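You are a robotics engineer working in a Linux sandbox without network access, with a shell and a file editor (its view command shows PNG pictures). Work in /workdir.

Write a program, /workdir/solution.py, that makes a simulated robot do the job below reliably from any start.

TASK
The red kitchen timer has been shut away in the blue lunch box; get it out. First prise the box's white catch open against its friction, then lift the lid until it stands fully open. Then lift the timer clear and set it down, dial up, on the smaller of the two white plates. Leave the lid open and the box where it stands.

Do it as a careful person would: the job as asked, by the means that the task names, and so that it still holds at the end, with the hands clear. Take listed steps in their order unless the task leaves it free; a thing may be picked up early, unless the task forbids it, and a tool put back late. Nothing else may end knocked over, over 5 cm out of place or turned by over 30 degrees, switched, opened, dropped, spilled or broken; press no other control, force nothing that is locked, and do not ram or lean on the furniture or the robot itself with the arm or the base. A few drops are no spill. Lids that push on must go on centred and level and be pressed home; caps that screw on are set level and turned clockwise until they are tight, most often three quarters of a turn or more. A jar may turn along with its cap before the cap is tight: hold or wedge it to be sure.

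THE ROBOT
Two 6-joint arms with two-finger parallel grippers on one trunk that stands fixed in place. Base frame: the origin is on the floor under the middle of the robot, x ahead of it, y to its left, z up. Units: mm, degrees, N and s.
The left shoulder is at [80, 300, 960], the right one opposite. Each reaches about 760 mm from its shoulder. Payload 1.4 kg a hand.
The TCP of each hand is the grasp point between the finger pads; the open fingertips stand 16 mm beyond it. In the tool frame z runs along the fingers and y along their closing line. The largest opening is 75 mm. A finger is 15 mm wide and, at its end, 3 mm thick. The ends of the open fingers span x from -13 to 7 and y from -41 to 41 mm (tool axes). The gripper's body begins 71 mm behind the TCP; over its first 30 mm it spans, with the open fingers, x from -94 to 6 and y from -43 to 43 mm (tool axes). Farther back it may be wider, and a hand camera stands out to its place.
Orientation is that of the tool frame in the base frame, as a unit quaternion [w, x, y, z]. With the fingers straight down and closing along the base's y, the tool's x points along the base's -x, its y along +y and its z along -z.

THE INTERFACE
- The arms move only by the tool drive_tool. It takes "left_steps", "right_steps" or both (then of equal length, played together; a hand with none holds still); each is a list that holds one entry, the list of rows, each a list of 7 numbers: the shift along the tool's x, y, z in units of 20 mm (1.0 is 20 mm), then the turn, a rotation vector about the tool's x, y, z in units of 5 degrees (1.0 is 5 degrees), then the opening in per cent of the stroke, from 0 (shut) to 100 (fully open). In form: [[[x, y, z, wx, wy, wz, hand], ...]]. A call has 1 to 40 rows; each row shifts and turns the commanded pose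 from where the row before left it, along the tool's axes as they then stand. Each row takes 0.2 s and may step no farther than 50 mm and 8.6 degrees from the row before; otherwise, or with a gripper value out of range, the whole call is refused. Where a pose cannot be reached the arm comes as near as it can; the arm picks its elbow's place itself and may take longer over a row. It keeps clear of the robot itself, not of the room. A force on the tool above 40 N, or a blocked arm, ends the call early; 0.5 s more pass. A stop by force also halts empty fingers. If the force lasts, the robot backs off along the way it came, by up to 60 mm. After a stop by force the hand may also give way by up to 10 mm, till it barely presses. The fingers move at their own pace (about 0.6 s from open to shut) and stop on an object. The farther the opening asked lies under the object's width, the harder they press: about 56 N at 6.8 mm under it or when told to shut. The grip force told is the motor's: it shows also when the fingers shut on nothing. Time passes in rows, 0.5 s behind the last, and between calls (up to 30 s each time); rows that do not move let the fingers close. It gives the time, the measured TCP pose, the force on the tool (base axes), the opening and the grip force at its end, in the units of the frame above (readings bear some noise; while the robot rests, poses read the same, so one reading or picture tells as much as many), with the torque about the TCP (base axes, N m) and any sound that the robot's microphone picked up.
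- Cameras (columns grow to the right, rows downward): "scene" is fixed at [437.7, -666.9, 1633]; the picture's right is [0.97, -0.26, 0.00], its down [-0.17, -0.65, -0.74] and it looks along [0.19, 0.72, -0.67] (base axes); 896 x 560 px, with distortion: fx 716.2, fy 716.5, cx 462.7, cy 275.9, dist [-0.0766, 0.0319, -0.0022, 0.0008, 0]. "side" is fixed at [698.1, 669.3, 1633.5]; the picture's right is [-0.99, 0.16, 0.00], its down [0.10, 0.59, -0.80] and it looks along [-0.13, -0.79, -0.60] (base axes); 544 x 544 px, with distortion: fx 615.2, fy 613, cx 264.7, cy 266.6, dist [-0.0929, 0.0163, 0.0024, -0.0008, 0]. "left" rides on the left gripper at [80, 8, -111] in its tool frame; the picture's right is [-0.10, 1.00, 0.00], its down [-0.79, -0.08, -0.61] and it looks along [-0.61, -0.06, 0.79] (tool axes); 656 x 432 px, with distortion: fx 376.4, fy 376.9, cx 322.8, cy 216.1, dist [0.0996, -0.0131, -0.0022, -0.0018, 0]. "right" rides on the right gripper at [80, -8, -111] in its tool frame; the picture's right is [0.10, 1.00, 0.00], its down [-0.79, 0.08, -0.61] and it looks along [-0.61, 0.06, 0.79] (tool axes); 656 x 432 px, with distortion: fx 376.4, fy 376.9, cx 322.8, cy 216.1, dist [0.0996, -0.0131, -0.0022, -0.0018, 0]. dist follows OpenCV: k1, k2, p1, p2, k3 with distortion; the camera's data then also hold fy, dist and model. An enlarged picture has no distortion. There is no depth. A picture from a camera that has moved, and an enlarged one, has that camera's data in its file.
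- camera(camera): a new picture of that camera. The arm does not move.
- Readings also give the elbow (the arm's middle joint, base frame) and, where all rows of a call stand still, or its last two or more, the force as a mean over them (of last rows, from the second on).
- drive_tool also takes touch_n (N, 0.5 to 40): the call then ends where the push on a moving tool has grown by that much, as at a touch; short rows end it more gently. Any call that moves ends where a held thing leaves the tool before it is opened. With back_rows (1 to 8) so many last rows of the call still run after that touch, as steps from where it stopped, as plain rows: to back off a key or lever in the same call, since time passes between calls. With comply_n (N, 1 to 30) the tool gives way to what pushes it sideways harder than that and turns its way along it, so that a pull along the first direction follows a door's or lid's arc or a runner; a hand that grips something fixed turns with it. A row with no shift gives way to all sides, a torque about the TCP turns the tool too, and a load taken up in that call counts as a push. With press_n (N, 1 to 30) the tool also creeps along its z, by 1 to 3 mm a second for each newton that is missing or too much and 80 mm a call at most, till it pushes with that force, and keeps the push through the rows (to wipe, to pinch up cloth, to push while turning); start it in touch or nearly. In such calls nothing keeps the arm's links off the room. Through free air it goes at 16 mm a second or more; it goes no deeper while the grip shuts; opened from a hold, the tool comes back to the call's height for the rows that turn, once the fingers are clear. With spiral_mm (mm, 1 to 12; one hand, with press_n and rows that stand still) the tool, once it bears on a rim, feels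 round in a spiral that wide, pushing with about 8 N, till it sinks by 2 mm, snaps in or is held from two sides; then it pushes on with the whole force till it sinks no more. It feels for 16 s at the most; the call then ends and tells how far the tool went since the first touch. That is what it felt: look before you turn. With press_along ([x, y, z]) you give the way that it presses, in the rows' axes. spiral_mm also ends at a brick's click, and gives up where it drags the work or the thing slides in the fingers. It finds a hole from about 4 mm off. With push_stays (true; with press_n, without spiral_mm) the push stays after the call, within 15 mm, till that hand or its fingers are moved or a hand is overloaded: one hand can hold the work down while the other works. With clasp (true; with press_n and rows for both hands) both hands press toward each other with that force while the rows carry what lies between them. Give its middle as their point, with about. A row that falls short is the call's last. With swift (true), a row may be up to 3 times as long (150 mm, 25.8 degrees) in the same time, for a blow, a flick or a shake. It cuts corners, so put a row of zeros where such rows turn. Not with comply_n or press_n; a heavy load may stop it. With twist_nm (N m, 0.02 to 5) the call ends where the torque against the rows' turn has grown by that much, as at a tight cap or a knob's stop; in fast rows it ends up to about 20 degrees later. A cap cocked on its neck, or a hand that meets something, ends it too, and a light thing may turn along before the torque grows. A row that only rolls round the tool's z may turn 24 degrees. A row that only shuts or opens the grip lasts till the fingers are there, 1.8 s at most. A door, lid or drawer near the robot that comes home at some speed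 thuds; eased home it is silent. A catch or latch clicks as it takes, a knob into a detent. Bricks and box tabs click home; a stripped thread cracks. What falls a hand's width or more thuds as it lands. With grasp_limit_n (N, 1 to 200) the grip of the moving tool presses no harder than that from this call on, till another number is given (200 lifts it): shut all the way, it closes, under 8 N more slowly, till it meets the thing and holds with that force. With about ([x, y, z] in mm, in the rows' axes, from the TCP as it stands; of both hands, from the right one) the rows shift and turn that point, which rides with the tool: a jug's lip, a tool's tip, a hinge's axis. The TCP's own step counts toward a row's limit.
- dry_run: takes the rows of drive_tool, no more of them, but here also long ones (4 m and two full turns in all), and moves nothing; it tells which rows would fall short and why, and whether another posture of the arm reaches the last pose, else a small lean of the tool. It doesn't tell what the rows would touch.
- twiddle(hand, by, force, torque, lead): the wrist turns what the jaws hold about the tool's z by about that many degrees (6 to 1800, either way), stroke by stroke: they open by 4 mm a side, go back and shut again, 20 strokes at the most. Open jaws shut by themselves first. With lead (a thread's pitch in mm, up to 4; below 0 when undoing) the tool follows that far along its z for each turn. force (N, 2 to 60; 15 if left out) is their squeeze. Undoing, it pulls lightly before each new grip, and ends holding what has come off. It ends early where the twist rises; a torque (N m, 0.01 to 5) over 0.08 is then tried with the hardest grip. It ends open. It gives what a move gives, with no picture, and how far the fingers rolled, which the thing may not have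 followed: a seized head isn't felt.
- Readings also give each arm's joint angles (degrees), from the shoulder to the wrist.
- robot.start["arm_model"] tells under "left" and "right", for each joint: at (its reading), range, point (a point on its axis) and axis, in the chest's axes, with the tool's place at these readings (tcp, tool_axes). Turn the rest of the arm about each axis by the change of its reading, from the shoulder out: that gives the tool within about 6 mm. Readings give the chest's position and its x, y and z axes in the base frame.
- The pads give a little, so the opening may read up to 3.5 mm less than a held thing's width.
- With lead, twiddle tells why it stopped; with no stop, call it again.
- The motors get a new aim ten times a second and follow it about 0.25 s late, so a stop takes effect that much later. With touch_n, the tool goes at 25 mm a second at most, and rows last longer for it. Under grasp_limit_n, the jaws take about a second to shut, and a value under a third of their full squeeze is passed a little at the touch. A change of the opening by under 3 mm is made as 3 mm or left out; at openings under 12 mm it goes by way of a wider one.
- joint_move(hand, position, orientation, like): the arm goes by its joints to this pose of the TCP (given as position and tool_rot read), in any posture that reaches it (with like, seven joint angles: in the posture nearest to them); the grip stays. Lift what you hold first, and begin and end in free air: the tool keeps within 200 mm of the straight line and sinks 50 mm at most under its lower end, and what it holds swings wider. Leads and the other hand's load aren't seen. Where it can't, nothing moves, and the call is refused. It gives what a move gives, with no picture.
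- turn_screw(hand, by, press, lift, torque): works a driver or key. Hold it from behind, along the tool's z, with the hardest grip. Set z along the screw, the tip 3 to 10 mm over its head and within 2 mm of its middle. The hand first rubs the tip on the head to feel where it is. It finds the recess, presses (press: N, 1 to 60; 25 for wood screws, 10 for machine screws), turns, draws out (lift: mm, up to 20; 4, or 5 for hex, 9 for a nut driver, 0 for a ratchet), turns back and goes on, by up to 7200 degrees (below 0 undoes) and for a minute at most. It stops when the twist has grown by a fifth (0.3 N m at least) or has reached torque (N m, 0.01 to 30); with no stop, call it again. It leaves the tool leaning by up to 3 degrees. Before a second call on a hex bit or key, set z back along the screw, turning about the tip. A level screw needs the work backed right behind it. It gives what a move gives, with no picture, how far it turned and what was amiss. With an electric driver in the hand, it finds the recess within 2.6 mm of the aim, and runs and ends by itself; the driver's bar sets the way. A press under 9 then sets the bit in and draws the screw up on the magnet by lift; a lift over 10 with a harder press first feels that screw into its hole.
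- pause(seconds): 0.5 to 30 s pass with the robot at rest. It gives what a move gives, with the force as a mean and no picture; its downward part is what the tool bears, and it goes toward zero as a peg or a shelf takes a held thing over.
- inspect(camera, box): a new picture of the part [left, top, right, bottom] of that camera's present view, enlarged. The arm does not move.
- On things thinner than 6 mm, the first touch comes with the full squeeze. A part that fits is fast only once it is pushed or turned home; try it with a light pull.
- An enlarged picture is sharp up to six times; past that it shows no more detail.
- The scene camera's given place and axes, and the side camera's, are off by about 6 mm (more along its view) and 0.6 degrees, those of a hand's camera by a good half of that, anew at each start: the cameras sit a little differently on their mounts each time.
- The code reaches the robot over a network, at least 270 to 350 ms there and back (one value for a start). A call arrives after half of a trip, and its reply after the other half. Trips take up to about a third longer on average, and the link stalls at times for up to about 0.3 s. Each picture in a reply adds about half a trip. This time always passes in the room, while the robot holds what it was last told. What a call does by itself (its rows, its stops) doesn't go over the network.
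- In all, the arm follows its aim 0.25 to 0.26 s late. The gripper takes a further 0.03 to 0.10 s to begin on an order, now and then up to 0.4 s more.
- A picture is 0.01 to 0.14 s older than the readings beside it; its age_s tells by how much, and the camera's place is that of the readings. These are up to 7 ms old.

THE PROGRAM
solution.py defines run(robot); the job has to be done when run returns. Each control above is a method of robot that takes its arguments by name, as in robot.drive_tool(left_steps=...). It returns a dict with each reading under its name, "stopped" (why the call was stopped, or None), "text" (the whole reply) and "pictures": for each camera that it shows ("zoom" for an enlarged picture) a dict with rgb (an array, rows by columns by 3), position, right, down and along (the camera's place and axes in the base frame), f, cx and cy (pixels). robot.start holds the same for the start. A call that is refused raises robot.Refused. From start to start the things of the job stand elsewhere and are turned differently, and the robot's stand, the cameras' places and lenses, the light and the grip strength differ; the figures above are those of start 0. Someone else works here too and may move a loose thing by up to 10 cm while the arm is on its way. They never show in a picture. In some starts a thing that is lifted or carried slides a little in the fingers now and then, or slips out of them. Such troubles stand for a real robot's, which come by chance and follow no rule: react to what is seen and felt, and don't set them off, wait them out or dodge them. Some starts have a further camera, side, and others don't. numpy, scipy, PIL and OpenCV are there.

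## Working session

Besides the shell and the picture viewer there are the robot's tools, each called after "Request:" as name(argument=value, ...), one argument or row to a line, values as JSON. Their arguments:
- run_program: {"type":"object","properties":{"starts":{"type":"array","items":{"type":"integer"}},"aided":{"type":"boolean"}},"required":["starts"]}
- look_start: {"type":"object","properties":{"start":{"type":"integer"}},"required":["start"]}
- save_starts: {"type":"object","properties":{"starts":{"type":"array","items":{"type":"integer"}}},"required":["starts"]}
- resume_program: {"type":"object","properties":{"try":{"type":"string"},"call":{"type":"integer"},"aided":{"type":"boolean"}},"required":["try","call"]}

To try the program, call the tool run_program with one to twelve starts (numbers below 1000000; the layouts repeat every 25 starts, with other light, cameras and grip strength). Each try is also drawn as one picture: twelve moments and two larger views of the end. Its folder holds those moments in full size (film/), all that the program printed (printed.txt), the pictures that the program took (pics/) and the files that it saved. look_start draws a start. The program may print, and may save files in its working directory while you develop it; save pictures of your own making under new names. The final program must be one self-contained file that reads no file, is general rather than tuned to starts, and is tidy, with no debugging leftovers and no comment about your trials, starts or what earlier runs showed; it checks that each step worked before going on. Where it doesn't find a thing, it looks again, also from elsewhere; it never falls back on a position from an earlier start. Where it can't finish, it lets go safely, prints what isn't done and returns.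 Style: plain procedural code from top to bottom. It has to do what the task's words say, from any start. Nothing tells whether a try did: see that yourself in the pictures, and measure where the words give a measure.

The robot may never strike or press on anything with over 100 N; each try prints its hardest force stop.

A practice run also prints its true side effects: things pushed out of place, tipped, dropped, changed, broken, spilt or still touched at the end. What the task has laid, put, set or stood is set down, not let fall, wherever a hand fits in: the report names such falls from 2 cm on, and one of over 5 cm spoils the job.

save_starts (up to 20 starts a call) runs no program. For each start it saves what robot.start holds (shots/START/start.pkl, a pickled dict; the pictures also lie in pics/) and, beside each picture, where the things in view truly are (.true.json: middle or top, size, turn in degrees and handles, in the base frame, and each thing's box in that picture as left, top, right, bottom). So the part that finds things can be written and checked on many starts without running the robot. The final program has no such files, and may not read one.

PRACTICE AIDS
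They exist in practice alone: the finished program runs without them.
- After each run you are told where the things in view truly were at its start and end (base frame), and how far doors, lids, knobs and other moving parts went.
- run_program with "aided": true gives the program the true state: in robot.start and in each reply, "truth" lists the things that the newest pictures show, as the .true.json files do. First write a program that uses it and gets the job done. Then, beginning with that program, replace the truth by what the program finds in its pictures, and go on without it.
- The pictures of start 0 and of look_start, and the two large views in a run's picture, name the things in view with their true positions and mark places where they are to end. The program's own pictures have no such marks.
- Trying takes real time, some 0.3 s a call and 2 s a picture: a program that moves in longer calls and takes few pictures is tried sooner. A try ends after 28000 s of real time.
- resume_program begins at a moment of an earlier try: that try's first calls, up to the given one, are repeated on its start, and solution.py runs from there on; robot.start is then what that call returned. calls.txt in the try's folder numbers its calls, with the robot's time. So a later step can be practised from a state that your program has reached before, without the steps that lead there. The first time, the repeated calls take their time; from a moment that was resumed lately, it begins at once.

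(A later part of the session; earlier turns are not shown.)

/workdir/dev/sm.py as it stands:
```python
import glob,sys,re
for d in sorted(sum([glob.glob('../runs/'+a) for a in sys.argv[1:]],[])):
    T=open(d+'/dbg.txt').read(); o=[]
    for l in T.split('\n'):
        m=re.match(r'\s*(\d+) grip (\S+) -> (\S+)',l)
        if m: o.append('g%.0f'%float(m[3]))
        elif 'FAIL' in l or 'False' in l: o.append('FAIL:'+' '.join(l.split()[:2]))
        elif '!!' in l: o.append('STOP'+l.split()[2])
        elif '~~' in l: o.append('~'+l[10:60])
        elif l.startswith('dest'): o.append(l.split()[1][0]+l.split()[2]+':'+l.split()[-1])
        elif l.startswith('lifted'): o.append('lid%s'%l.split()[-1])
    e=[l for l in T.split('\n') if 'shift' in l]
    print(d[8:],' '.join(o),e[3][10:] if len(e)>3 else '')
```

```bash
cd /workdir/dev; ls; wc -l main.py; python3 sm.py '017*'
```

```text
base.py
build.sh
cam.py
dbg.py
dbg2.py
exp.py
kin.py
lib.py
main.py
main_v1.py
main_v2.py
model.py
ov.py
shape.py
show.py
sm.py
t.py
t10.py
t11.py
t12.py
t13.py
t14.py
t2.py
t3.py
t4.py
t5.py
t6.py
t7.py
t8.py
t9.py
tips.py
vis0.py
x1.py
x2.py
914 main.py
017_start18 g40 g56 g40 g56 lid-2.0 r58:0 g61 r58:0 r58:0 r58:0 g75 [ 6.4  5.7 -0.3  0.2 -1.8  4.1]
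017_start19 g40 g57 g39 g57 lid-2.5 r58:15 g61 r58:15 r58:15 g75 [ 6.2 -1.5  0.9  0.5 -1.   5.2]
017_start25 g40 g56 g40 g57 lid-1.4 r58:18 g61 r58:18 r58:18 g75 [ 4.7 13.6 -1.1  2.2  1.9 -1.9]
017_start26 g40 g57 g40 g57 lid-2.1 r58:160 g61 r46:160 r46:160 g75 l58:0 g61 l55:0 l55:0 g75 [  9.7 -19.5   2.5  -2.1  -1.8  -0.6]
017_start27 g40 g57 g39 g57 lid-0.3 r58:0 g61 r58:0 r58:0 g75 [-8.9  6.9  0.7 -1.2  1.4 -1.2]
017_start28 g39 g56 g40 g56 lid-1.8 r58:18 g61 r58:18 r58:18 g75 [23.4  3.  -3.   4.4 -0.8  0.4]
017_start29 g39 g57 g39 g57 lid-1.1 r58:0 g61 r58:0 r58:0 g75 [-17.9   2.2   3.   -1.5   1.7   3.7]
017_start30 g40 g57 g40 g57 lid-0.9 r58:21 g61 r58:21 STOP60 r58:21 g74 r58:21 g61 r58:21 r58:21 g75 [  0.1 -13.4   2.    2.1   0.    5.1]
017_start31 g40 g57 g39 g57 lid0.5 r58:0 g61 STOP55 r52:0 g75 r58:0 g61 r52:0 r52:0 r52:0 g75 [21.1  5.9  0.7  2.5  0.5  0.2]
017_start32 g40 g56 g39 g57 lid0.1 r58:158 g61 r49:158 r49:158 g75 l58:0 g0 g75 l58:0 g61 l49:0 l49:0 g75 [ 2.  -0.   3.1 -0.2 -1.4  1.1]
017_start33 g40 g57 g40 g57 lid1.0 r58:0 g61 r58:0 r58:0 g75 [ 1.7 18.7  1.5  1.8  1.1 -0.1]
017_start34 g40 g57 g40 g57 lid0.8 r58:6 g61 r58:6 r58:6 g75 [ 6.   0.5  0.4 -2.   1.9  3.7]
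```

```bash
cd /workdir/dev; sed -n 1,420p main.py
```

```text
"""Open the lunch box (catch, then lid) and stand the kitchen timer on the small plate.

Poses are 4 x 4 matrices, lengths are in mm and angles in degrees. Things are found by fitting
their outlines to the pictures. The same fits tell how far a hand truly is from its reading.
"""
import cv2
import numpy as np
from scipy.ndimage import gaussian_filter1d, map_coordinates
from scipy.optimize import least_squares
from scipy.spatial.transform import Rotation


class Halt(Exception):
    """The job cannot go on; the text says why."""


# ---------------------------------------------------------------- geometry

def turn(vector):
    return Rotation.from_rotvec(vector, degrees=True).as_matrix()


def turn_vector(axes):
    return Rotation.from_matrix(axes).as_rotvec(degrees=True)


def frame(position, axes=np.eye(3)):
    pose = np.eye(4)
    pose[:3, :3], pose[:3, 3] = axes, position
    return pose


def tool(position, pitch, yaw=0.0):
    """Tool pose with a level closing line; pitch 0 points down, 90 points ahead."""
    return frame(position, turn([0, 0, yaw]) @ turn([0, 180 - pitch, 0]))


def carry(pose, points):
    return np.asarray(points, float) @ pose[:3, :3].T + pose[:3, 3]


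def nudge(pose, change):
    return frame(pose[:3, 3] + change[:3], turn(change[3:]) @ pose[:3, :3])


def gap(pose, goal):
    return np.r_[goal[:3, 3] - pose[:3, 3], turn_vector(goal[:3, :3] @ pose[:3, :3].T)]


def swing(pivot, vector):
    axes = turn(vector)
    return frame(pivot - axes @ pivot, axes)


def heading(pose):
    return np.degrees(np.arctan2(-pose[0, 1], pose[1, 1]))


def pitch_of(pose):
    return np.degrees(np.arccos(np.clip(-pose[2, 2], -1, 1)))


def level_gap(first, second):
    return np.linalg.norm((first - second)[:2])


def circle(radius, z):
    angles = np.radians(np.arange(0, 360, 6))
    return np.c_[radius * np.cos(angles), radius * np.sin(angles), np.full(len(angles), z)]


def box_ring(inset, z):
    angles = (np.repeat(np.arange(4), 8) + np.tile(np.linspace(0, 1, 8), 4)) * np.pi / 2
    corners = np.repeat([[1, 1], [-1, 1], [-1, -1], [1, -1]], 8, axis=0) * BOX_CORNER
    return np.c_[corners + (BOX_ROUND - inset) * np.c_[np.cos(angles), np.sin(angles)], np.full(32, z)]


# ---------------------------------------------------------------- shapes

WORKTOP = 900.0

# Box frame: origin under its middle, x from the catch to the hinge, z up.
BOX_CORNER, BOX_ROUND = np.array([40.3, 76.3]), 28.7
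BOX_FLOOR, BOX_RIM = 4.0, 43.0
TUB = np.vstack([box_ring(10.7, 0), box_ring(7.3, 4), box_ring(0, BOX_RIM)])
LID = np.vstack([box_ring(0, 44), box_ring(3.1, 66.2), box_ring(6.2, 69.6), box_ring(8.5, 72.3)])
SHUT_BOX = np.vstack([TUB, LID])
GLOSSY_TOP = np.flatnonzero(SHUT_BOX[:, 2] > 68)
HINGE, LID_OPEN = np.array([71.0, 0, 44]), 105.0
LID_TAB, LID_RIM = np.array([-75.5, 0, 48]), np.array([-69.0, 0, 44])
CATCH = np.array([[x, y, z] for x, z in ((-79.6, 27.8), (-79.3, 58.8), (-70.3, 58.8), (-76.5, 27.8)) for y in (-20, 20)])
CATCH_PIVOT, CATCH_OPEN, CATCH_WIDTH, CATCH_GAP = np.array([-71.9, 0, 30.3]), 70.0, 40.0, 57.0

# Timer and plate: origin under the middle.
TIMER_RADIUS, TIMER_GRIP = 31.0, 37.0
HOLD_PITCHES = (46, 49, 52, 55, 58)
TIMER_CAP = np.vstack([circle(30.6, 51.2), circle(29.5, 55), circle(26, 59), circle(18.5, 61.8)])
PLATE_RADIUS, PLATE_FLOOR, PLATE_RIM = 99.3, 6.0, 19.0
PLATE = circle(PLATE_RADIUS, PLATE_RIM)

# Tool frame: outline of one open fingertip, and the finger's slanting edge.
FINGERTIP = np.array([[6, 44, 0], [6, 40.1, 16], [6, 37.5, 16], [-6, 37.5, 16], [-16, 37.5, 0]])
FINGER_CORNER, FINGER_SLANT = np.array([-6.0, 0, 16]), np.array([-0.55, 0, -0.835])


# ---------------------------------------------------------------- arms
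# An arm is a dict. "error" is a shift of the whole arm and offsets of its three wrist joints, which lead
# from its reading to its true pose. "mount" is the error of its camera's place, and "bias" and "sense"
# tell how its joints trail their command.

JOINTS = [0, 1, 3, 4, 5, 6]
JOINT_PLAY = np.array([0.14, 0.5, 0.4, 0.4, 0.18, 0.18])
JOINT_ROOM = np.array([4, 4, 34, 4, 4, 4.0])
AS_READ = np.zeros(6)
FULL_OPENING = 75.0


def forward(arm, joints, error):
    """Tool pose and Jacobian at these joint angles."""
    link, points, axes = frame(error[:3]), [], []
    for point, axis, angle in zip(arm["points"], arm["axes"], joints - arm["at"] + np.r_[0, 0, 0, error[3:]]):
        points.append(carry(link, point))
        axes.append(link[:3, :3] @ axis)
        link = link @ swing(point, axis * angle)
    pose = link @ arm["home"]
    return pose, np.c_[np.radians(np.cross(axes, pose[:3, 3] - np.array(points))), axes].T


def inverse(arm, goal, joints, error, room=0.0):
    """Joint angles for a pose, or None where it is out of reach."""
    weight = np.array([1, 1, 1, 4, 4, 4.0])
    for _ in range(25):
        pose, jacobian = forward(arm, joints, error)
        miss = gap(pose, goal) * weight
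        if np.linalg.norm(miss) < 0.05:
            return joints
        slope = jacobian * weight[:, None]
        change = np.linalg.solve(slope.T @ slope + 0.005 * np.eye(6), slope.T @ miss)
        change *= min(1, 20 / abs(change).max())
        joints = np.clip(joints + change, arm["range"][:, 0] + room, arm["range"][:, 1] - room)
    return None


def read_pose(reply, hand):
    w, x, y, z = reply[hand + "_tool_rot"]
    return frame(reply[hand + "_position"], Rotation.from_quat([x, y, z, w]).as_matrix())


def note(arm, reply):
    hand = arm["hand"]
    arm["read"], told = read_pose(reply, hand), np.array(reply[hand + "_joint angles"])[JOINTS]
    joints = inverse(arm, arm["read"], told, AS_READ, -10)
    arm["joints"] = told if joints is None else joints
    arm["width"], arm["squeeze"] = reply[hand + "_gripper_width"], reply[hand + "_gripper_force"]


def new_arm(robot, hand):
    start = robot.start
    model = start["arm_model"][hand]
    chest = frame(start["chest position"], np.array(start["chest axes"]).T)
    axes = np.array(model["axis"])[JOINTS] @ chest[:3, :3].T
    arm = {"robot": robot, "hand": hand, "at": np.array(model["at"])[JOINTS], "range": np.array(model["range"])[JOINTS],
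           "points": carry(chest, np.array(model["point"])[JOINTS]), "axes": axes / np.linalg.norm(axes, axis=1)[:, None],
           "home": chest @ frame(model["tcp"], Rotation.from_matrix(np.array(model["tool_axes"]).T).as_matrix()),
           "command": read_pose(start, hand), "opening": FULL_OPENING, "error": np.zeros(6), "mount": np.zeros(3),
           "bias": np.zeros(6), "unloaded": np.zeros(6), "sense": np.zeros(6)}
    note(arm, start)
    return arm


def true_pose(arm):
    return forward(arm, arm["joints"], arm["error"])[0]


def correct(arm, seen, known):
    """A thing known to stand at one pose was seen at another: put that down to the arm's error."""
    pose = known @ np.linalg.inv(seen) @ true_pose(arm)
    arm["error"] = least_squares(lambda error: gap(forward(arm, arm["joints"], error)[0], pose), arm["error"]).x


def reaches(arm, pose):
    """Whether the pose lies within reach, with some room at every joint and the elbow still bent."""
    return inverse(arm, pose, arm["at"], arm["error"], JOINT_ROOM) is not None


def nearest_arm(arms, position):
    return min(arms, key=lambda arm: level_gap(arm["points"][0], position))


def bearing(arm, position):
    offset = position - arm["points"][0]
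    return np.degrees(np.arctan2(offset[1], offset[0]))


def leaning(arm, position, pitch, yaw):
    """Tool pose at a position, pitched up as much further as the arm needs to reach it."""
    for extra in range(0, 40, 2):
        if reaches(arm, tool(position, pitch + extra, yaw)):
            return tool(position, pitch + extra, yaw)
    raise Halt("the %s hand cannot reach %s" % (arm["hand"], np.round(position)))


def between(pose, goals, step):
    """Evenly spaced poses through the goals, slowing down at the end so that the hand does not swing on."""
    poses = [pose]
    for goal in goals:
        start, change = poses[-1], gap(poses[-1], goal)
        count = int(np.ceil(max(np.linalg.norm(change[:3]) / step, np.linalg.norm(change[3:]) / min(5.0, step / 1.5), 1e-6)))
        poses += [nudge(start, change * index / count) for index in range(1, count + 1)]
    shares = (0.6, 0.9, 1) if len(poses) > 3 else (1,)
    return poses[1:-1] + [nudge(poses[-2], gap(poses[-2], poses[-1]) * share) for share in shares]


def send(arm, rows, **options):
    """Play rows. False where the arm was stopped or fell short."""
    for first in range(0, len(rows), 40):
        reply = arm["robot"].drive_tool(**{arm["hand"] + "_steps": [rows[first:first + 40]]}, **options)
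        note(arm, reply)
        if reply["stopped"] or "out of reach" in reply["text"]:
            arm["command"], arm["sense"] = arm["read"], np.zeros(6)
            return False
    return True


def move(arm, goals, opening=None, step=25.0, free=True, bias=None):
    """Pass through true poses, leading each joint by its friction and by a bias that moves in free air learn.

    A bias that is given is faded in along the way.
    """
    arm["opening"] = arm["opening"] if opening is None else opening
    poses = between(true_pose(arm), goals, step)
    biases = np.linspace(arm["bias"], arm["bias"] if bias is None else bias, len(poses) + 1)[1:]
    joints, command, sense, rows = arm["joints"], arm["command"], arm["sense"], []
    for pose, lead in zip(poses, biases):
        solved = inverse(arm, pose, joints, arm["error"], -3)
        if solved is None:
            raise Halt("the %s hand cannot reach %s" % (arm["hand"], np.round(pose[:3, 3])))
        travel, joints = solved - joints, solved
        sense = np.where(abs(travel) > 0.08, np.sign(travel), sense)
        start, change = command, gap(command, forward(arm, joints + lead + sense * JOINT_PLAY, AS_READ)[0])
        count = int(np.ceil(max(abs(travel).max() / 8, np.linalg.norm(change[:3]) / 45, np.linalg.norm(change[3:]) / 8, 1e-6)))
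        for index in range(1, count + 1):
            following = nudge(start, change * index / count)
            local, command = np.linalg.inv(command) @ following, following
            rows.append(np.r_[local[:3, 3] / 20, turn_vector(local[:3, :3]) / 5, 100 * arm["opening"] / FULL_OPENING].tolist())
    arm["command"], arm["sense"], arm["bias"] = command, sense, biases[-1]
    done = send(arm, rows)
    if done and free:
        miss = joints - arm["joints"]
        size = abs(miss).max()
        arm["bias"] = np.clip(arm["bias"] + miss * np.interp(size, [0.5, 1.2], [0.55, 0.9]) / max(1, size / 2.5), -3.5, 3.5)
    return done


def settle(arm, goals, within=2.0, **options):
    """Move through free air and repeat the last pose until the hand rests on it."""
    done = move(arm, goals, **options)
    for _ in range(5):
        miss = gap(true_pose(arm), goals[-1])
        if not done or max(np.linalg.norm(miss[:3]), np.linalg.norm(miss[3:])) < within:
            break
        done = move(arm, goals[-1:])
    return done


def grip(arm, opening, **options):
    arm["opening"] = opening
    send(arm, [[0, 0, 0, 0, 0, 0, 100 * opening / FULL_OPENING]] * 3, **options)


def rest_pose(arm):
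    """Above worktop height and back from it, out of the way of the cameras and the other arm."""
    return tool(arm["home"][:3, 3] + [0, 0, 110], 15)


def withdraw(arm):
    """Rise clear of everything on the worktop and go to rest."""
    here, rest = true_pose(arm), rest_pose(arm)
    if np.linalg.norm(here[:3, 3] - rest[:3, 3]) < 130:
        move(arm, [rest])
        return
    back = here[:3, 3] - 40 * here[:3, 2]
    back[2] = max(back[2], WORKTOP + 125)
    move(arm, [leaning(arm, back, pitch_of(here), heading(here)), leaning(arm, (back + rest[:3, 3]) / 2 + [0, 0, 15], 30, heading(here) / 2), rest])


# ---------------------------------------------------------------- pictures

def camera_pose(picture):
    axes = np.array([picture["right"], picture["down"], picture["along"]]).T
    return frame(picture["position"], Rotation.from_matrix(axes).as_matrix())


def look(arm):
    """A picture of the hand's camera, once the hand has come to rest."""
    note(arm, arm["robot"].pause(seconds=0.6))
    picture = dict(arm["robot"].camera(camera=arm["hand"])["pictures"][arm["hand"]])
    picture["mounted"] = frame(arm["mount"]) @ np.linalg.inv(arm["read"]) @ camera_pose(picture)
    picture["pose"] = true_pose(arm) @ picture["mounted"]
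    return picture


def in_camera(picture, points):
    return (np.reshape(points, (-1, 3)) - picture["pose"][:3, 3]) @ picture["pose"][:3, :3]


def lens(picture):
    matrix = np.array([[picture["f"], 0, picture["cx"]], [0, picture.get("fy", picture["f"]), picture["cy"]], [0, 0, 1.0]])
    return matrix, np.array(picture.get("dist", np.zeros(5)), float)


def project(picture, points):
    seen = in_camera(picture, points)
    x, y = np.clip(seen[:, :2] / np.maximum(seen[:, 2:], 10), -1.4, 1.4).T
    matrix, (k1, k2, p1, p2, k3) = lens(picture)
    r2 = x * x + y * y
    radial = 1 + r2 * (k1 + r2 * (k2 + r2 * k3))
    return np.c_[x * radial + 2 * p1 * x * y + p2 * (r2 + 2 * x * x),
                 y * radial + p1 * (r2 + 2 * y * y) + 2 * p2 * x * y, np.ones(len(x))] @ matrix[:2].T


def rays(picture, pixels):
    """Directions through pixels, scaled to a depth of one."""
    flat = cv2.undistortPoints(np.array(pixels, float).reshape(-1, 1, 2), *lens(picture)).reshape(-1, 2)
    return np.c_[flat, np.ones(len(flat))] @ picture["pose"][:3, :3].T


def at_height(picture, pixels, z):
    eye, directions = picture["pose"][:3, 3], rays(picture, pixels)
    return eye + directions * (z - eye[2]) / np.minimum(directions[:, 2:], -1e-6)


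def sample(image, pixels):
    return map_coordinates(image, [pixels[..., 1], pixels[..., 0]], order=1, cval=np.nan)


def smooth(picture):
    return cv2.GaussianBlur(picture["rgb"].astype(np.float32), (0, 0), 0.7)


def blueness(picture):
    red, _, blue = cv2.split(smooth(picture))
    return (blue - red) / (blue + red + 20)


def redness(picture):
    red, green, _ = cv2.split(smooth(picture))
    return np.maximum(0, (red - green) / (red + green + 20))


def lightness(picture):
    return np.log(smooth(picture).mean(axis=2) + 8)


def blobs(mask):
    """Pixel lists of a mask's patches, the largest first."""
    mask = cv2.morphologyEx(mask.astype(np.uint8), cv2.MORPH_OPEN, np.ones((3, 3), np.uint8))
    _, labels, stats, _ = cv2.connectedComponentsWithStats(mask)
    order = 1 + np.argsort(-stats[1:, cv2.CC_STAT_AREA])[:6]
    return [np.argwhere(labels == label)[:, ::-1].astype(float) for label in order]


# ---------------------------------------------------------------- outline fitting
# A part is (shape, score, spacing): shape(values) gives the corner points of a convex body, score is
# an image that is higher on the body than round it, and spacing is the step along its outline in pixels.
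# A fourth entry may name corner points whose edges are to be left out.

def outline(picture, points, spacing):
    """Marks along a convex body's outline: their weights on its points, their pixels and outward normals."""
    seen = in_camera(picture, points)
    flat = picture["f"] * np.clip(seen[:, :2] / np.maximum(seen[:, 2:], 10), -3, 3)
    first = cv2.convexHull(flat.astype(np.float32), returnPoints=False).ravel()
    second = np.roll(first, -1)
    lengths = np.linalg.norm(flat[second] - flat[first], axis=1)
    ends = np.r_[0, np.cumsum(lengths)]
    marks = np.arange(spacing / 2, ends[-1], spacing)
    side = np.searchsorted(ends, marks) - 1
    share = (marks - ends[side]) / lengths[side]
    blend = np.zeros((len(marks), len(points)))
    blend[np.arange(len(marks)), first[side]] = 1 - share
    blend[np.arange(len(marks)), second[side]] = share
    pixels = project(picture, blend @ points)
    along = project(picture, blend @ points + 0.01 * (points[second[side]] - points[first[side]])) - pixels
    return blend, pixels, np.c_[along[:, 1], -along[:, 0]] / (np.linalg.norm(along, axis=1)[:, None] + 1e-12)


def find_edges(picture, points, reach, score, spacing, left_out=()):
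    """The steepest fall of the score across each mark of an outline, and how many marks lie in the picture."""
    blend, pixels, normals = outline(picture, points, spacing)
    offsets = np.arange(-reach - 3, reach + 3.01, 0.5)
    values = sample(score, pixels[:, None] + normals[:, None] * offsets[:, None])
    fall = -6 * gaussian_filter1d(values, 2, axis=1, order=1)[:, 6:-6]
    inside = np.isfinite(fall).all(axis=1) & ~blend[:, left_out].any(axis=1)
    fall = np.nan_to_num(fall)
    peak = fall[:, 1:-1].argmax(axis=1) + 1
    before, top, after = (fall[np.arange(len(peak)), peak + k] for k in (-1, 0, 1))
    found = inside & (top > 0.06) & (top >= before) & (top >= after)
    offset = offsets[6:-6][peak] + 0.25 * (before - after) / np.minimum(before - 2 * top + after, -1e-9)
    return blend[found], (pixels + normals * offset[:, None])[found], normals[found], max(inside.sum(), len(inside) / 2, 1)


def fit_outlines(picture, parts, spread, start, reaches=(14, 9, 5, 3, 2)):
    """Values that lay the parts on their edges, and the share of each outline that matches."""
    spread, values = np.array(spread, float), np.array(start, float)

    def misses(trial):
        return [((project(picture, blend @ part[0](trial)) - pixels) * normals).sum(axis=1)
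                for part, (blend, pixels, normals, _) in zip(parts, edges)]

    for reach in reaches:
        edges = [find_edges(picture, shape(values), reach, *rest) for shape, *rest in parts]
        values = values + least_squares(lambda step: np.concatenate(misses(values + step) + [(values + step - start) / spread]),
                                        0 * values, loss="cauchy", f_scale=reach / 3, x_scale=spread, max_nfev=15).x
    return values, [(abs(miss) < 1.3).sum() / edge[3] for miss, edge in zip(misses(values), edges)]


def best_slide(picture, parts, values, radius, probe):
    """The slide across the picture, in pixels, that puts the parts' outlines on the most contrast."""
    stride = max(1, probe // 2)
    slides = np.mgrid[-radius:radius + 1:stride, -radius:radius + 1:stride].reshape(2, -1).T
```

```bash
cd /workdir/dev; sed -n 420,914p main.py
```

```text
    slides = np.mgrid[-radius:radius + 1:stride, -radius:radius + 1:stride].reshape(2, -1).T
    total = np.zeros(len(slides))
    for shape, score, spacing, *_ in parts:
        _, pixels, normals = outline(picture, shape(values), 2 * spacing)
        inner, outer = (sample(score, slides[:, None] + pixels + depth * normals) for depth in (-probe, probe))
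        total += np.nansum(np.clip(inner - outer, -0.3, 0.3), axis=1)
    return slides[total.argmax()]


def fit_pose(picture, parts, spread, middle, radius, **options):
    """Slide the parts to where they show in a hand's picture, then fit; the first three values are their shift."""
    start = np.zeros(len(spread))
    pixel = project(picture, middle) + best_slide(picture, parts, start, radius, 5)
    start[:3] = picture["pose"][:3, 3] + rays(picture, pixel)[0] * in_camera(picture, middle)[0, 2] - middle
    return fit_outlines(picture, parts, spread, start, **options)


def calibrate(arm):
    """Find the error of the hand camera's place from where it shows the open fingertips."""
    picture = look(arm)
    picture["pose"] = frame(-arm["mount"]) @ picture["mounted"]
    fingers, darkness = [FINGERTIP * [1, side, 1] for side in (-1, 1)], -lightness(picture)
    parts = [(lambda values, finger=finger: finger - values, darkness, 1.5) for finger in fingers]
    tips = np.array([finger[2] for finger in fingers])
    seen = project(picture, tips) + [best_slide(picture, [part], np.zeros(3), 28, 2) for part in parts]
    rough = least_squares(lambda values: (project(picture, tips - values) - seen).ravel(), np.zeros(3)).x
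    values, shares = fit_outlines(picture, parts, [8, 8, 8], rough, (3, 2, 2))
    found = min(shares) > 0.42 and np.linalg.norm(values) < 18
    if found:
        arm["mount"] = values
    return found


# ---------------------------------------------------------------- finding things with the fixed cameras

def in_workspace(point):
    return 350 < point[0] < 950 and abs(point[1]) < 600


def box_in_room(picture):
    """Pose of the shut box with its catch side toward the robot, or None."""
    blue = blueness(picture)
    for pixels in blobs(blue > 0.2):
        points = at_height(picture, pixels, WORKTOP + 45)
        middle = (np.percentile(points, 2, axis=0) + np.percentile(points, 98, axis=0)) / 2
        if not in_workspace(middle) or len(pixels) * (in_camera(picture, middle)[0, 2] / picture["f"]) ** 2 < 4000:
            continue

        def placed(values):
            return frame(np.r_[middle[:2] + values[:2], WORKTOP], turn([0, 0, values[2]]))

        parts = [(lambda values: carry(placed(values), SHUT_BOX), blue, 3)]
        fits = [fit_outlines(picture, parts, [25, 25, 25], [0, 0, yaw], (22, 14, 8, 4, 3, 2)) for yaw in (0, -30, 30)]
        values, (share,) = max(fits, key=lambda fit: fit[1][0])
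        if share > 0.35 and abs(values[2]) < 60:
            return placed(values)
    return None


def plate_in_room(picture, last_seen=None):
    """Foot of the small plate: the circle of its size that is lighter than its surroundings all round."""
    light, cell = lightness(picture), 4.0
    xs, ys = np.arange(220, 1080, cell), np.arange(-730, 730, cell)
    grid = np.stack(np.meshgrid(xs, ys, [WORKTOP + PLATE_RIM], indexing="ij"), axis=-1)
    plan = sample(light, project(picture, grid)).reshape(len(xs), len(ys))
    border = 30

    def slid(point):
        i, j = np.round(point[:2] / cell).astype(int) + border
        return plan[i:i + len(xs) - 2 * border, j:j + len(ys) - 2 * border]

    contrasts = np.nan_to_num([slid(inner) - slid(outer) for inner, outer in zip(circle(PLATE_RADIUS - 8, 0), circle(PLATE_RADIUS + 8, 0))])
    merit = np.clip(contrasts, -0.4, 0.4).mean(axis=0)
    if last_seen is not None:
        merit[np.linalg.norm(grid[border:-border, border:-border, 0] - last_seen, axis=2) > 150] = 0
    i, j = np.unravel_index(merit.argmax(), merit.shape)
    foot = np.array([xs[i + border], ys[j + border], WORKTOP])
    parts = [(lambda values: (PLATE * [values[2], values[2], 1]) + foot + [values[0], values[1], 0], light, 3)]
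    values, (share,) = fit_outlines(picture, parts, [10, 10, 0.03], [0, 0, 1], (6, 3, 2))
    if merit.max() < 0.22 or share < 0.55 or abs(values[2] - 1) > 0.06:
        return None
    return foot + [values[0], values[1], 0]


def timer_in_room(picture):
    """Rough foot of the timer from its red cap, or None."""
    for pixels in blobs(redness(picture) > 0.42):
        middle = at_height(picture, (pixels.min(axis=0) + pixels.max(axis=0)) / 2, WORKTOP + 60)[0]
        area = len(pixels) * (in_camera(picture, middle)[0, 2] / picture["f"]) ** 2
        if in_workspace(middle) and 400 < area < 4500:
            return np.r_[middle[:2], WORKTOP + BOX_FLOOR]
    return None


def glance(robot, finder, *hints):
    """What the first fixed camera that shows the thing tells of it, or None."""
    for name in ("scene", "side"):
        if name in robot.start["pictures"]:
            picture = dict(robot.camera(camera=name)["pictures"][name])
            picture["pose"] = camera_pose(picture)
            found = finder(picture, *hints)
            if found is not None:
                return found
    return None


def survey(arms, name, finder, *hints):
    """Ask the fixed cameras; where they do not show the thing, take the arms out of the way and ask again."""
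    for attempt in range(3):
        found = glance(arms[0]["robot"], finder, *hints)
        if found is not None:
            return found
        for arm in arms:
            withdraw(arm)
            if attempt:
                move(arm, [frame([-30, 0.4 * arm["home"][1, 3], 0]) @ rest_pose(arm)])
    raise Halt("the %s was not found" % name)


# ---------------------------------------------------------------- finding things with a hand camera

def catch_swing(angle):
    return swing(CATCH_PIVOT, [0, -angle, 0])


def lid_swing(angle):
    return swing(HINGE, [0, angle, 0])


def displaced(pose, middle, values):
    return frame(values[:3]) @ swing(middle, values[3:6]) @ pose


def see_shut_box(picture, box, angle):
    """Pose of the shut box and the angle of its catch as the picture shows them, or None."""
    blue, middle = blueness(picture), carry(box, CATCH_PIVOT)
    parts = [(lambda values: carry(displaced(box, middle, values), SHUT_BOX), blue, 5, GLOSSY_TOP),
             (lambda values: carry(displaced(box, middle, values) @ catch_swing(angle + values[6]), CATCH), -blue, 2)]
    values, shares = fit_pose(picture, parts, [12, 12, 12, 4, 4, 4, 15], middle, 120, reaches=(24, 16, 10, 6, 3, 2))
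    if shares[0] < 0.45 or shares[1] < 0.6:
        return None
    return displaced(box, middle, values), angle + values[6]


def see_open_box(picture, box):
    """Pose of the open box and the angle of its lid as the picture shows them, or None."""
    blue, middle = blueness(picture), carry(box, [0, 0, BOX_RIM])
    parts = [(lambda values: carry(displaced(box, middle, values), TUB), blue, 4),
             (lambda values: carry(displaced(box, middle, values) @ lid_swing(LID_OPEN + values[6]), LID), blue, 4),
             (lambda values: carry(displaced(box, middle, values) @ catch_swing(CATCH_OPEN), CATCH), -blue, 3)]
    values, shares = fit_pose(picture, parts, [12, 12, 12, 3, 3, 3, 5], middle, 50)
    if shares[0] < 0.3 or shares[1] < 0.2:
        return None
    return displaced(box, middle, values), LID_OPEN + values[6]


def see_timer(picture, foot):
    """Foot of the upright timer, which is expected about here, from its red cap; or None."""
    red, cap = redness(picture), TIMER_CAP + foot
    values, (share,) = fit_pose(picture, [(lambda values: cap + values, red, 2)], [20, 20, 20], cap.mean(axis=0), 130, reaches=(9, 6, 4, 3, 2))
    core = np.nan_to_num(sample(red, project(picture, (cap + cap.mean(axis=0)) / 2 + values)))
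    return foot + values if share > 0.45 and np.percentile(core, 80) > 0.3 and abs(values[2]) < 45 else None


def see_plate(picture, plate):
    """Pose of the small plate as the picture shows it, or None. Several tilts of the hand are tried."""
    light, under_camera, fits = lightness(picture), np.r_[picture["pose"][:2, 3], WORKTOP], []
    for tilt in (0, -4, 4, -8, 8, -12, 12):
        pose = swing(under_camera, tilt * picture["pose"][:3, 0]) @ frame(plate)
        middle = carry(pose, [0, 0, PLATE_RIM])
        parts = [(lambda values: carry(displaced(pose, middle, values), PLATE), light, 3)]
        values, (share,) = fit_pose(picture, parts, [15, 15, 15, 4, 4, 0.01], middle, 44, reaches=(18, 12, 8, 5, 3, 2))
        fits.append((share, displaced(pose, middle, values)))
    share, seen = max(fits, key=lambda fit: fit[0])
    return seen if share > 0.6 and np.linalg.norm(seen[:3, 3] - plate) < 80 else None


# ---------------------------------------------------------------- opening the box

def upright(pose):
    return frame([pose[0, 3], pose[1, 3], WORKTOP], turn([0, 0, heading(pose)]))


def prepare(arm):
    """Calibrate the hand's camera, against other backgrounds if need be, and bring the hand to rest."""
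    if not arm["mount"].any() and not calibrate(arm):
        for pitch in (15, 30, 45):
            move(arm, [tool(rest_pose(arm)[:3, 3], pitch)], opening=FULL_OPENING)
            if calibrate(arm):
                break
    withdraw(arm)


def see_catch(picture, box, angle):
    """Like see_shut_box, but also tries other angles of the catch than the expected one."""
    for guess in (angle, 0, CATCH_OPEN / 2, CATCH_OPEN):
        seen = see_shut_box(picture, box, guess)
        if seen is not None:
            return seen
    return None


def face_box(arms):
    """Bring the nearer hand before the shut box. Gives that arm and the box's pose."""
    for _ in range(4):
        box = survey(arms, "lunch box", box_in_room)
        arm = nearest_arm(arms, box[:3, 3])
        prepare(arm)
        settle(arm, [leaning(arm, carry(box, [-150, 0, 115]), 28, heading(box))], within=5)
        again = glance(arm["robot"], box_in_room)
        if again is not None and level_gap(again[:3, 3], box[:3, 3]) > 10:
            box = again
        seen = see_catch(look(arm), box, 0)
        if seen is not None and np.linalg.norm(seen[0][:3, 3] - box[:3, 3]) < 70:
            correct(arm, seen[0], box)
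            return arm, box
        withdraw(arm)
    raise Halt("the lunch box did not show in the hand's camera")


def swing_catch(arm, box, angle):
    """Pinch the catch by its sides and turn it one stroke about its pivot.

    Gives the angle it should have now, and where the hand felt the pivot at the stroke's end.
    """
    sine = np.sin(np.radians(angle))
    pinch = box @ tool([-87 - 5 * sine, 0, 50 - 8 * sine], 41)
    settle(arm, [frame(-8 * box[:3, 0]) @ pinch])
    move(arm, [pinch], step=4, free=False)
    grip(arm, 0, grasp_limit_n=30)
    held = np.linalg.inv(box) @ true_pose(arm)
    if abs(arm["width"] - CATCH_WIDTH) < 3.5:
        stroke = min(39.0, CATCH_OPEN + 2 - angle)
        move(arm, [box @ catch_swing(part) @ held for part in np.linspace(0, stroke, int(stroke / 3) + 2)[1:]], free=False)
        angle = min(angle + stroke, CATCH_OPEN)
    felt = carry(true_pose(arm) @ np.linalg.inv(held), CATCH_PIVOT)
    grip(arm, CATCH_GAP)
    move(arm, [frame(-12 * box[:3, 0]) @ true_pose(arm)])
    return angle, felt


def prop(angle, point, along, pitch):
    """Tool pose in the box frame at which a point of the lid lies that far along the fingers' slanting edges."""
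    return tool(carry(lid_swing(angle), point), pitch) @ frame(-FINGER_CORNER - along * FINGER_SLANT)


def lift_lid(arm, box, drift):
    """Raise the lid by its tab, then carry it by its rim on both fingers until it tips back.

    Drift is how much farther off the box seems to the hand when the hand is pitched up.
    """
    path = [prop(angle, LID_TAB, along, pitch) for angle, along, pitch in ((0, 20, 55), (8, 20, 55), (12, 17, 64), (16, 15, 74))]
    path += [prop(angle, LID_RIM, np.interp(angle, [20, 25, 45, 65], [6, 8.5, 15, 22]), 80) for angle in range(20, 86, 5)]
    path = [box @ frame([drift * (pitch_of(pose) - 41) / 33, 0, 0]) @ pose for pose in path]
    settle(arm, [frame(-10 * box[:3, 0]) @ path[0]], opening=CATCH_GAP)
    move(arm, path[:1], step=4, free=False)
    move(arm, path[1:], step=7, free=False)
    move(arm, [leaning(arm, carry(box, [-20, 0, 170]), 70, heading(box))])


def open_box(arms, undone):
    """Open the catch and then the lid, looking after every stroke. Gives the box's pose."""
    arm, box = face_box(arms)
    angle, felt, drift = 0.0, None, 0.0
    for _ in range(10):
        settle(arm, [box @ tool([-112 - angle / 10, 0, 52], 42)], within=3, opening=CATCH_GAP)
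        seen = see_catch(look(arm), box, angle)
        if seen is None:
            withdraw(arm)
            (arm, box), felt = face_box(arms), None
            continue
        if felt is not None:
            drift = np.clip((felt - carry(seen[0], CATCH_PIVOT)) @ box[:3, 0], -8, 8)
        box, angle, felt = upright(seen[0]), seen[1], None
        correct(arm, seen[0], box)
        if angle < CATCH_OPEN - 7:
            angle, felt = swing_catch(arm, box, angle)
            continue
        undone.discard("open the catch")
        lift_lid(arm, box, drift)
        drift += 3
        for place, pitch in (([-135, 0, 130], 34), ([-165, 0, 130], 26)):
            settle(arm, [leaning(arm, carry(box, place), pitch, heading(box))], within=5, opening=FULL_OPENING)
            seen = see_open_box(look(arm), box)
            if seen is not None and seen[1] > LID_OPEN - 8:
                undone.discard("open the lid")
                return upright(seen[0])
    raise Halt("the lunch box did not come open")


# ---------------------------------------------------------------- moving the timer

def hold_pose(arm, foot, pitch):
    return tool(foot + [0, 0, TIMER_GRIP], pitch, bearing(arm, foot))


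def hover_pose(arm, foot, pitch, rise):
    return leaning(arm, foot + [0, 0, TIMER_GRIP + rise], pitch, bearing(arm, foot))


def view(arm, foot, back=135, up=125, pitch=34):
    """Look down at a place on the worktop from before and above it."""
    yaw = bearing(arm, foot)
    settle(arm, [leaning(arm, foot + turn([0, 0, yaw]) @ [-back, 0, up], pitch, yaw)], within=4, opening=FULL_OPENING)
    return look(arm)


def follow_plate(robot, plate):
    """The plate's new place where the fixed cameras show that it has moved, by more than they differ; else the old one."""
    seen = glance(robot, plate_in_room, plate)
    return seen if seen is not None and level_gap(seen, plate) > 20 else plate


def sight_plate(arms, arm, plate):
    """Look at the plate with the hand's camera and correct the arm by it. Gives the plate's present place."""
    for stance in ((135, 125, 34), (135, 125, 34), (175, 140, 26)):
        picture = view(arm, plate, *stance)
        plate = follow_plate(arm["robot"], plate)
        seen = see_plate(picture, plate)
        if seen is not None and level_gap(seen[:3, 3], plate) < 38:
            correct(arm, seen, frame(plate))
            break
        withdraw(arm)
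        plate = survey(arms, "small plate", plate_in_room, plate)
    return plate


def hold_pitch(arm, *feet):
    """The steepest pitch at which the arm can hold the timer at all these places, or None."""
    for pitch in HOLD_PITCHES:
        if all(reaches(arm, hold_pose(arm, foot, pitch)) for foot in feet):
            return pitch
    return None


def plate_spot(arm, plate, pitch, farthest):
    """The place on the plate nearest to its middle that the arm reaches at this pitch, or None."""
    toward = turn([0, 0, bearing(arm, plate)])[:, 0]
    for offset in range(0, farthest + 1, 3):
        spot = plate - offset * toward + [0, 0, PLATE_FLOOR]
        if reaches(arm, hold_pose(arm, spot, pitch)):
            return spot
    return None


def handover_spot(arms, arm, pitch, plate, box):
    """The roomiest place between box and plate that both arms reach, no nearer to the worktop's edge than the box's front; or None."""
    spots = np.mgrid[box[0, 3] - 69:box[0, 3] + 40:5, box[1, 3]:plate[1]:50j, WORKTOP:WORKTOP:1j].reshape(3, -1).T
    body = carry(box, np.vstack([TUB, carry(catch_swing(CATCH_OPEN), CATCH), carry(lid_swing(LID_OPEN), LID)]))
    hull = cv2.convexHull(body[:, :2].astype(np.float32))
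    room = np.array([min(-cv2.pointPolygonTest(hull, (float(spot[0]), float(spot[1])), True) - 10, level_gap(spot, plate) - PLATE_RADIUS)
                     for spot in spots])
    for index in np.argsort(-room)[:120:4]:
        spot = spots[index]
        if room[index] > 44 and reaches(arm, hold_pose(arm, spot, pitch)) and all(hold_pitch(other, spot) for other in arms):
            return spot
    return None


def destination(arms, arm, pitch, plate, box):
    """Where this arm is to stand the timer: well on the plate, or else where the other arm can take it on; or None."""
    spot = plate_spot(arm, plate, pitch, 39)
    if spot is None:
        spot = handover_spot(arms, arm, pitch, plate, box)
    return plate_spot(arm, plate, pitch, 54) if spot is None else spot


def holding(arm):
    return abs(arm["width"] - 2 * TIMER_RADIUS) < 10 and arm["squeeze"] > 10


def pick(arm, timer, pitch):
    """Close in on the timer under the camera's eye and grip it. Gives its foot, or None."""
    for _ in range(3):
        expected, timer = timer, see_timer(view(arm, timer, 45, 105, pitch - 8), timer)
        if timer is None:
            return None
        if np.linalg.norm(timer - expected) < 10:
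            break
    goal = hover_pose(arm, timer, pitch, 0)
    settle(arm, [frame(-22 * goal[:3, 2]) @ goal, goal], step=10, within=3)
    if np.linalg.norm(gap(true_pose(arm), goal)[:3]) > 9:
        return None
    grip(arm, 0, grasp_limit_n=200)
    arm["unloaded"] = arm["bias"]
    return timer if holding(arm) else None


def set_down(arm, spot, pitch):
    """Lower the timer and hand its weight over until the hand no longer follows; then ease the push."""
    for depth in range(3, 40, 7):
        before = true_pose(arm)[2, 3]
        moved = move(arm, [hover_pose(arm, spot, pitch, -depth)], step=3, free=False, bias=arm["unloaded"])
        if not moved or not holding(arm) or before - true_pose(arm)[2, 3] < 3:
            break
    move(arm, [hover_pose(arm, true_pose(arm)[:3, 3], pitch, -TIMER_GRIP - 3)], free=False)


def let_go(arm):
    """Open the hand and draw it back along its fingers."""
    grip(arm, FULL_OPENING)
    here = true_pose(arm)
    move(arm, [leaning(arm, carry(here, [0, 0, -65]), pitch_of(here), heading(here))], step=12)


def transport(arms, arm, timer, pitch, plate, box):
    """Lift the gripped timer, take it sideways clear of the lid and set it down, following the plate if that has moved.

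    Gives the place where it was set down, or None where it slipped out on the way.
    """
    local = carry(np.linalg.inv(box), timer)
    in_box = abs(local[0]) < 70 and abs(local[1]) < 105
    rise, spot = BOX_RIM + 17 if in_box else PLATE_RIM + 18, timer
    settle(arm, [hover_pose(arm, timer, pitch, rise)], within=6, step=10)
    for attempt in range(4):
        before, plate = plate, follow_plate(arm["robot"], plate)
        target = destination(arms, arm, pitch, plate, box)
        if target is None or not holding(arm) or attempt and plate is before:
            break
        spot, path = target, [hover_pose(arm, target, pitch, 34)]
        if in_box and not attempt:
            x, y, _ = carry(np.linalg.inv(box), spot)
            path.insert(0, hover_pose(arm, carry(box, [min(x, local[0]), np.clip(y, -158, 158), local[2]]), pitch, rise))
        for goal in path:
            if holding(arm):
                move(arm, [goal], step=16)
    if holding(arm):
        set_down(arm, spot, pitch)
    arm["bias"] = arm["unloaded"]
    return spot if holding(arm) else None


def find_timer(arms, arm, timer):
    """Foot of the timer as the hand's camera shows it: where it is expected, or else where the fixed cameras see it."""
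    for _ in range(3):
        seen = see_timer(view(arm, timer), timer)
        if seen is not None:
            return seen
        withdraw(arm)
        timer = survey(arms, "timer", timer_in_room)
    raise Halt("the timer was not found standing upright")


def move_timer(arms, plate, box):
    """Carry the timer to the plate's middle, in two legs where one arm does not reach that far."""
    arm, timer, spot = nearest_arm(arms, box[:3, 3]), carry(box, [0, 0, BOX_FLOOR]), None
    for _ in range(9):
        plate = sight_plate(arms, arm, plate)
        timer = find_timer(arms, arm, timer)
        if spot is not None and level_gap(timer, plate) < 38:
            return
        able = [other for other in arms if hold_pitch(other, timer)]
        if not able:
            raise Halt("the timer is out of reach")
        if nearest_arm(able, plate) is not arm:
            withdraw(arm)
            arm = nearest_arm(able, plate)
            prepare(arm)
            continue
        spot = destination(arms, arm, HOLD_PITCHES[-1], plate, box)
        if spot is None:
            raise Halt("no hand reaches both the timer and the plate")
        pitch = hold_pitch(arm, timer, spot) or HOLD_PITCHES[-1]
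        gripped = pick(arm, timer, pitch)
        spot = None if gripped is None else transport(arms, arm, gripped, pitch, plate, box)
        timer = timer if spot is None else spot
        let_go(arm)
    raise Halt("the timer did not come to stand on the plate")


def stand_clear(arm):
    """Set down what the hand still holds, let go and withdraw."""
    if holding(arm):
        here = true_pose(arm)
        set_down(arm, np.r_[here[:2, 3], WORKTOP + PLATE_FLOOR], min(pitch_of(here), HOLD_PITCHES[-1]))
    if arm["opening"] == 0:
        let_go(arm)
    withdraw(arm)


def run(robot):
    arms = [new_arm(robot, "right"), new_arm(robot, "left")]
    undone = {"open the catch", "open the lid", "stand the timer on the small plate"}
    try:
        plate = survey(arms, "small plate", plate_in_room)
        box = open_box(arms, undone)
        move_timer(arms, plate, box)
        print("Done: the lunch box stands open and the timer is on the small plate.")
    except (Halt, robot.Refused) as reason:
        print("Stopped, as %s. Not done: %s." % (reason, ", ".join(sorted(undone))))
    for arm in arms:
        try:
            stand_clear(arm)
        except (Halt, robot.Refused) as reason:
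            print("The %s hand could not withdraw, as %s." % (arm["hand"], reason))
```

```bash
cd /workdir/dev; cat dbg2.py; cat build.sh; cat sm.py
```

```text
# ======== development wrappers
import pickle, time as _time
np.set_printoptions(precision=1,suppress=True,linewidth=200)
import builtins
_DBG=open('dbg.txt','w')
def _p(*a,**k):
    k.setdefault('file',_DBG); k['flush']=True; builtins.print(*a,**k)
LOG=[]; G=globals(); STATE={'truth':{}, 'calls':0}
ZOOM=False
def _keep(tag,picture,**extra):
    LOG.append((tag,picture,extra))
def _truth(r):
    for t in r.get('truth',[]) or []: STATE['truth'][t['name']]=t
def _tr():
    T=STATE['truth']; o=[]
    for k,n in (('lunch box catch','c'),('lunch box lid','l')):
        if k in T: o.append('%s=%.0f'%(n,T[k]['now']))
    for k,n in (('lunch box','box'),('kitchen timer','tim'),('crumby side plate','pl')):
        if k in T: o.append('%s=%s'%(n,[int(v) for v in T[k]['centre']]+[int(T[k]['yaw'])]+([T[k]['tilt']] if T[k]['tilt'] else [])))
    return ' '.join(o)
def _pose(p):
    return '%s p%.0f y%.0f'%(p[:3,3],np.degrees(np.arccos(-p[2,2])),heading(p))
class _Robot:
    def __init__(s,r): s.r=r; s.start=r.start; s.Refused=r.Refused; _truth(r.start)
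    def __getattr__(s,n):
        def f(**k):
            rep=getattr(s.r,n)(**k); STATE['calls']+=1; _truth(rep); STATE['t']=rep.get('time'); STATE['rep']=rep
            if rep.get('stopped') or 'out of reach' in rep['text']: _p('  !! call',STATE['calls'],rep['stopped'],rep['text'][:200].replace('\n',' | '))
            for l in rep['text'].split('\n'):
                if 'sound' in l or 'microphone' in l: _p('  ~~ call',STATE['calls'],l[:120])
            if n=='camera' and k['camera'] in('scene','side'):
                p=dict(rep['pictures'][k['camera']]); p['pose']=camera_pose(p); _keep(k['camera'],p)
            return rep
        return f
def _wrap(name,after):
    f=G[name]
    def g(*a,**k):
        r=f(*a,**k); after(r,*a,**k); return r
    G[name]=g
FIT=[None]
_wrap('fit_outlines',lambda r,*a,**k:FIT.__setitem__(0,r))
def _fit(): return '%s %s'%(FIT[0][0],(100*np.array(FIT[0][1])).astype(int))
_wrap('look',lambda r,arm:_keep('%s%d'%(arm['hand'][0],STATE['calls']),r,tcp=true_pose(arm),truth=dict(STATE['truth'])))
def _seen(name):
    def after(r,picture,*a):
        LOG[-1][2].setdefault('fits',[]).append((name,a,r))
        _p('%3d'%STATE['calls'],name,'FAIL' if r is None else 'ok',_fit(),'' if r is None else (r if name=='see_timer' else ('%.0f'%r[1] if isinstance(r,tuple) else r[:3,3])),_tr() if name!='see_timer' else '')
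    return after
for n in ('see_shut_box','see_open_box','see_timer','see_plate'): _wrap(n,_seen(n))
_wrap('calibrate',lambda r,arm:_p('calibrate',arm['hand'],r,_fit()))
_wrap('correct',lambda r,arm,*a:_p('    shift',arm['error']))
(lambda r,arms,n,*f:_p('%3d'%STATE['calls'],'survey',n,r if r.ndim==1 else (r[:3,3],round(heading(r),1))))
_wrap('grip',lambda r,arm,o,**k:_p('%3d'%STATE['calls'],'grip',o,'->',arm['width'],_pose(true_pose(arm)),'F',STATE['rep'][arm['hand']+'_contact_force']))
_wrap('destination',lambda r,arms,arm,pitch,p,*a:_p('dest',arm['hand'],pitch,r,'' if r is None else 'off %.0f'%level_gap(r,p)))
_wrap('glance',lambda r,robot,f,*a:_p('%3d'%STATE['calls'],'glance',f.__name__,LOG[-1][0],r if r is None or r.ndim==1 else r[:3,3],_fit()))
_wrap('lift_lid',lambda r,arm,box,drift:_p('lifted, drift %.1f'%drift))
VERB=open('moves.txt','w')
def _mv(r,arm,goals,*a,**k):
    _p('%3d'%STATE['calls'],arm['hand'][0],'goal',_pose(goals[-1]),'miss',gap(goals[-1],true_pose(arm)),'bias',arm['bias'],'q',arm['joints'],'F',STATE['rep'].get(arm['hand']+'_contact_force'),'w',arm['width'],file=VERB,flush=True)
_wrap('move',_mv)
_run=run
def run(robot):
    try: _run(_Robot(robot))
    finally:
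        _p('calls',STATE['calls'],'time',STATE.get('t'))
        for t,p,e in LOG: p['rgb']=np.asarray(p['rgb'])
        pickle.dump(LOG,open('log.pkl','wb'))
#!/bin/bash
cd /workdir/dev; cat main.py dbg2.py $@ > ../solution.py; python3 -m py_compile ../solution.py && echo built
import glob,sys,re
for d in sorted(sum([glob.glob('../runs/'+a) for a in sys.argv[1:]],[])):
    T=open(d+'/dbg.txt').read(); o=[]
    for l in T.split('\n'):
        m=re.match(r'\s*(\d+) grip (\S+) -> (\S+)',l)
        if m: o.append('g%.0f'%float(m[3]))
        elif 'FAIL' in l or 'False' in l: o.append('FAIL:'+' '.join(l.split()[:2]))
        elif '!!' in l: o.append('STOP'+l.split()[2])
        elif '~~' in l: o.append('~'+l[10:60])
        elif l.startswith('dest'): o.append(l.split()[1][0]+l.split()[2]+':'+l.split()[-1])
        elif l.startswith('lifted'): o.append('lid%s'%l.split()[-1])
    e=[l for l in T.split('\n') if 'shift' in l]
    print(d[8:],' '.join(o),e[3][10:] if len(e)>3 else '')
```

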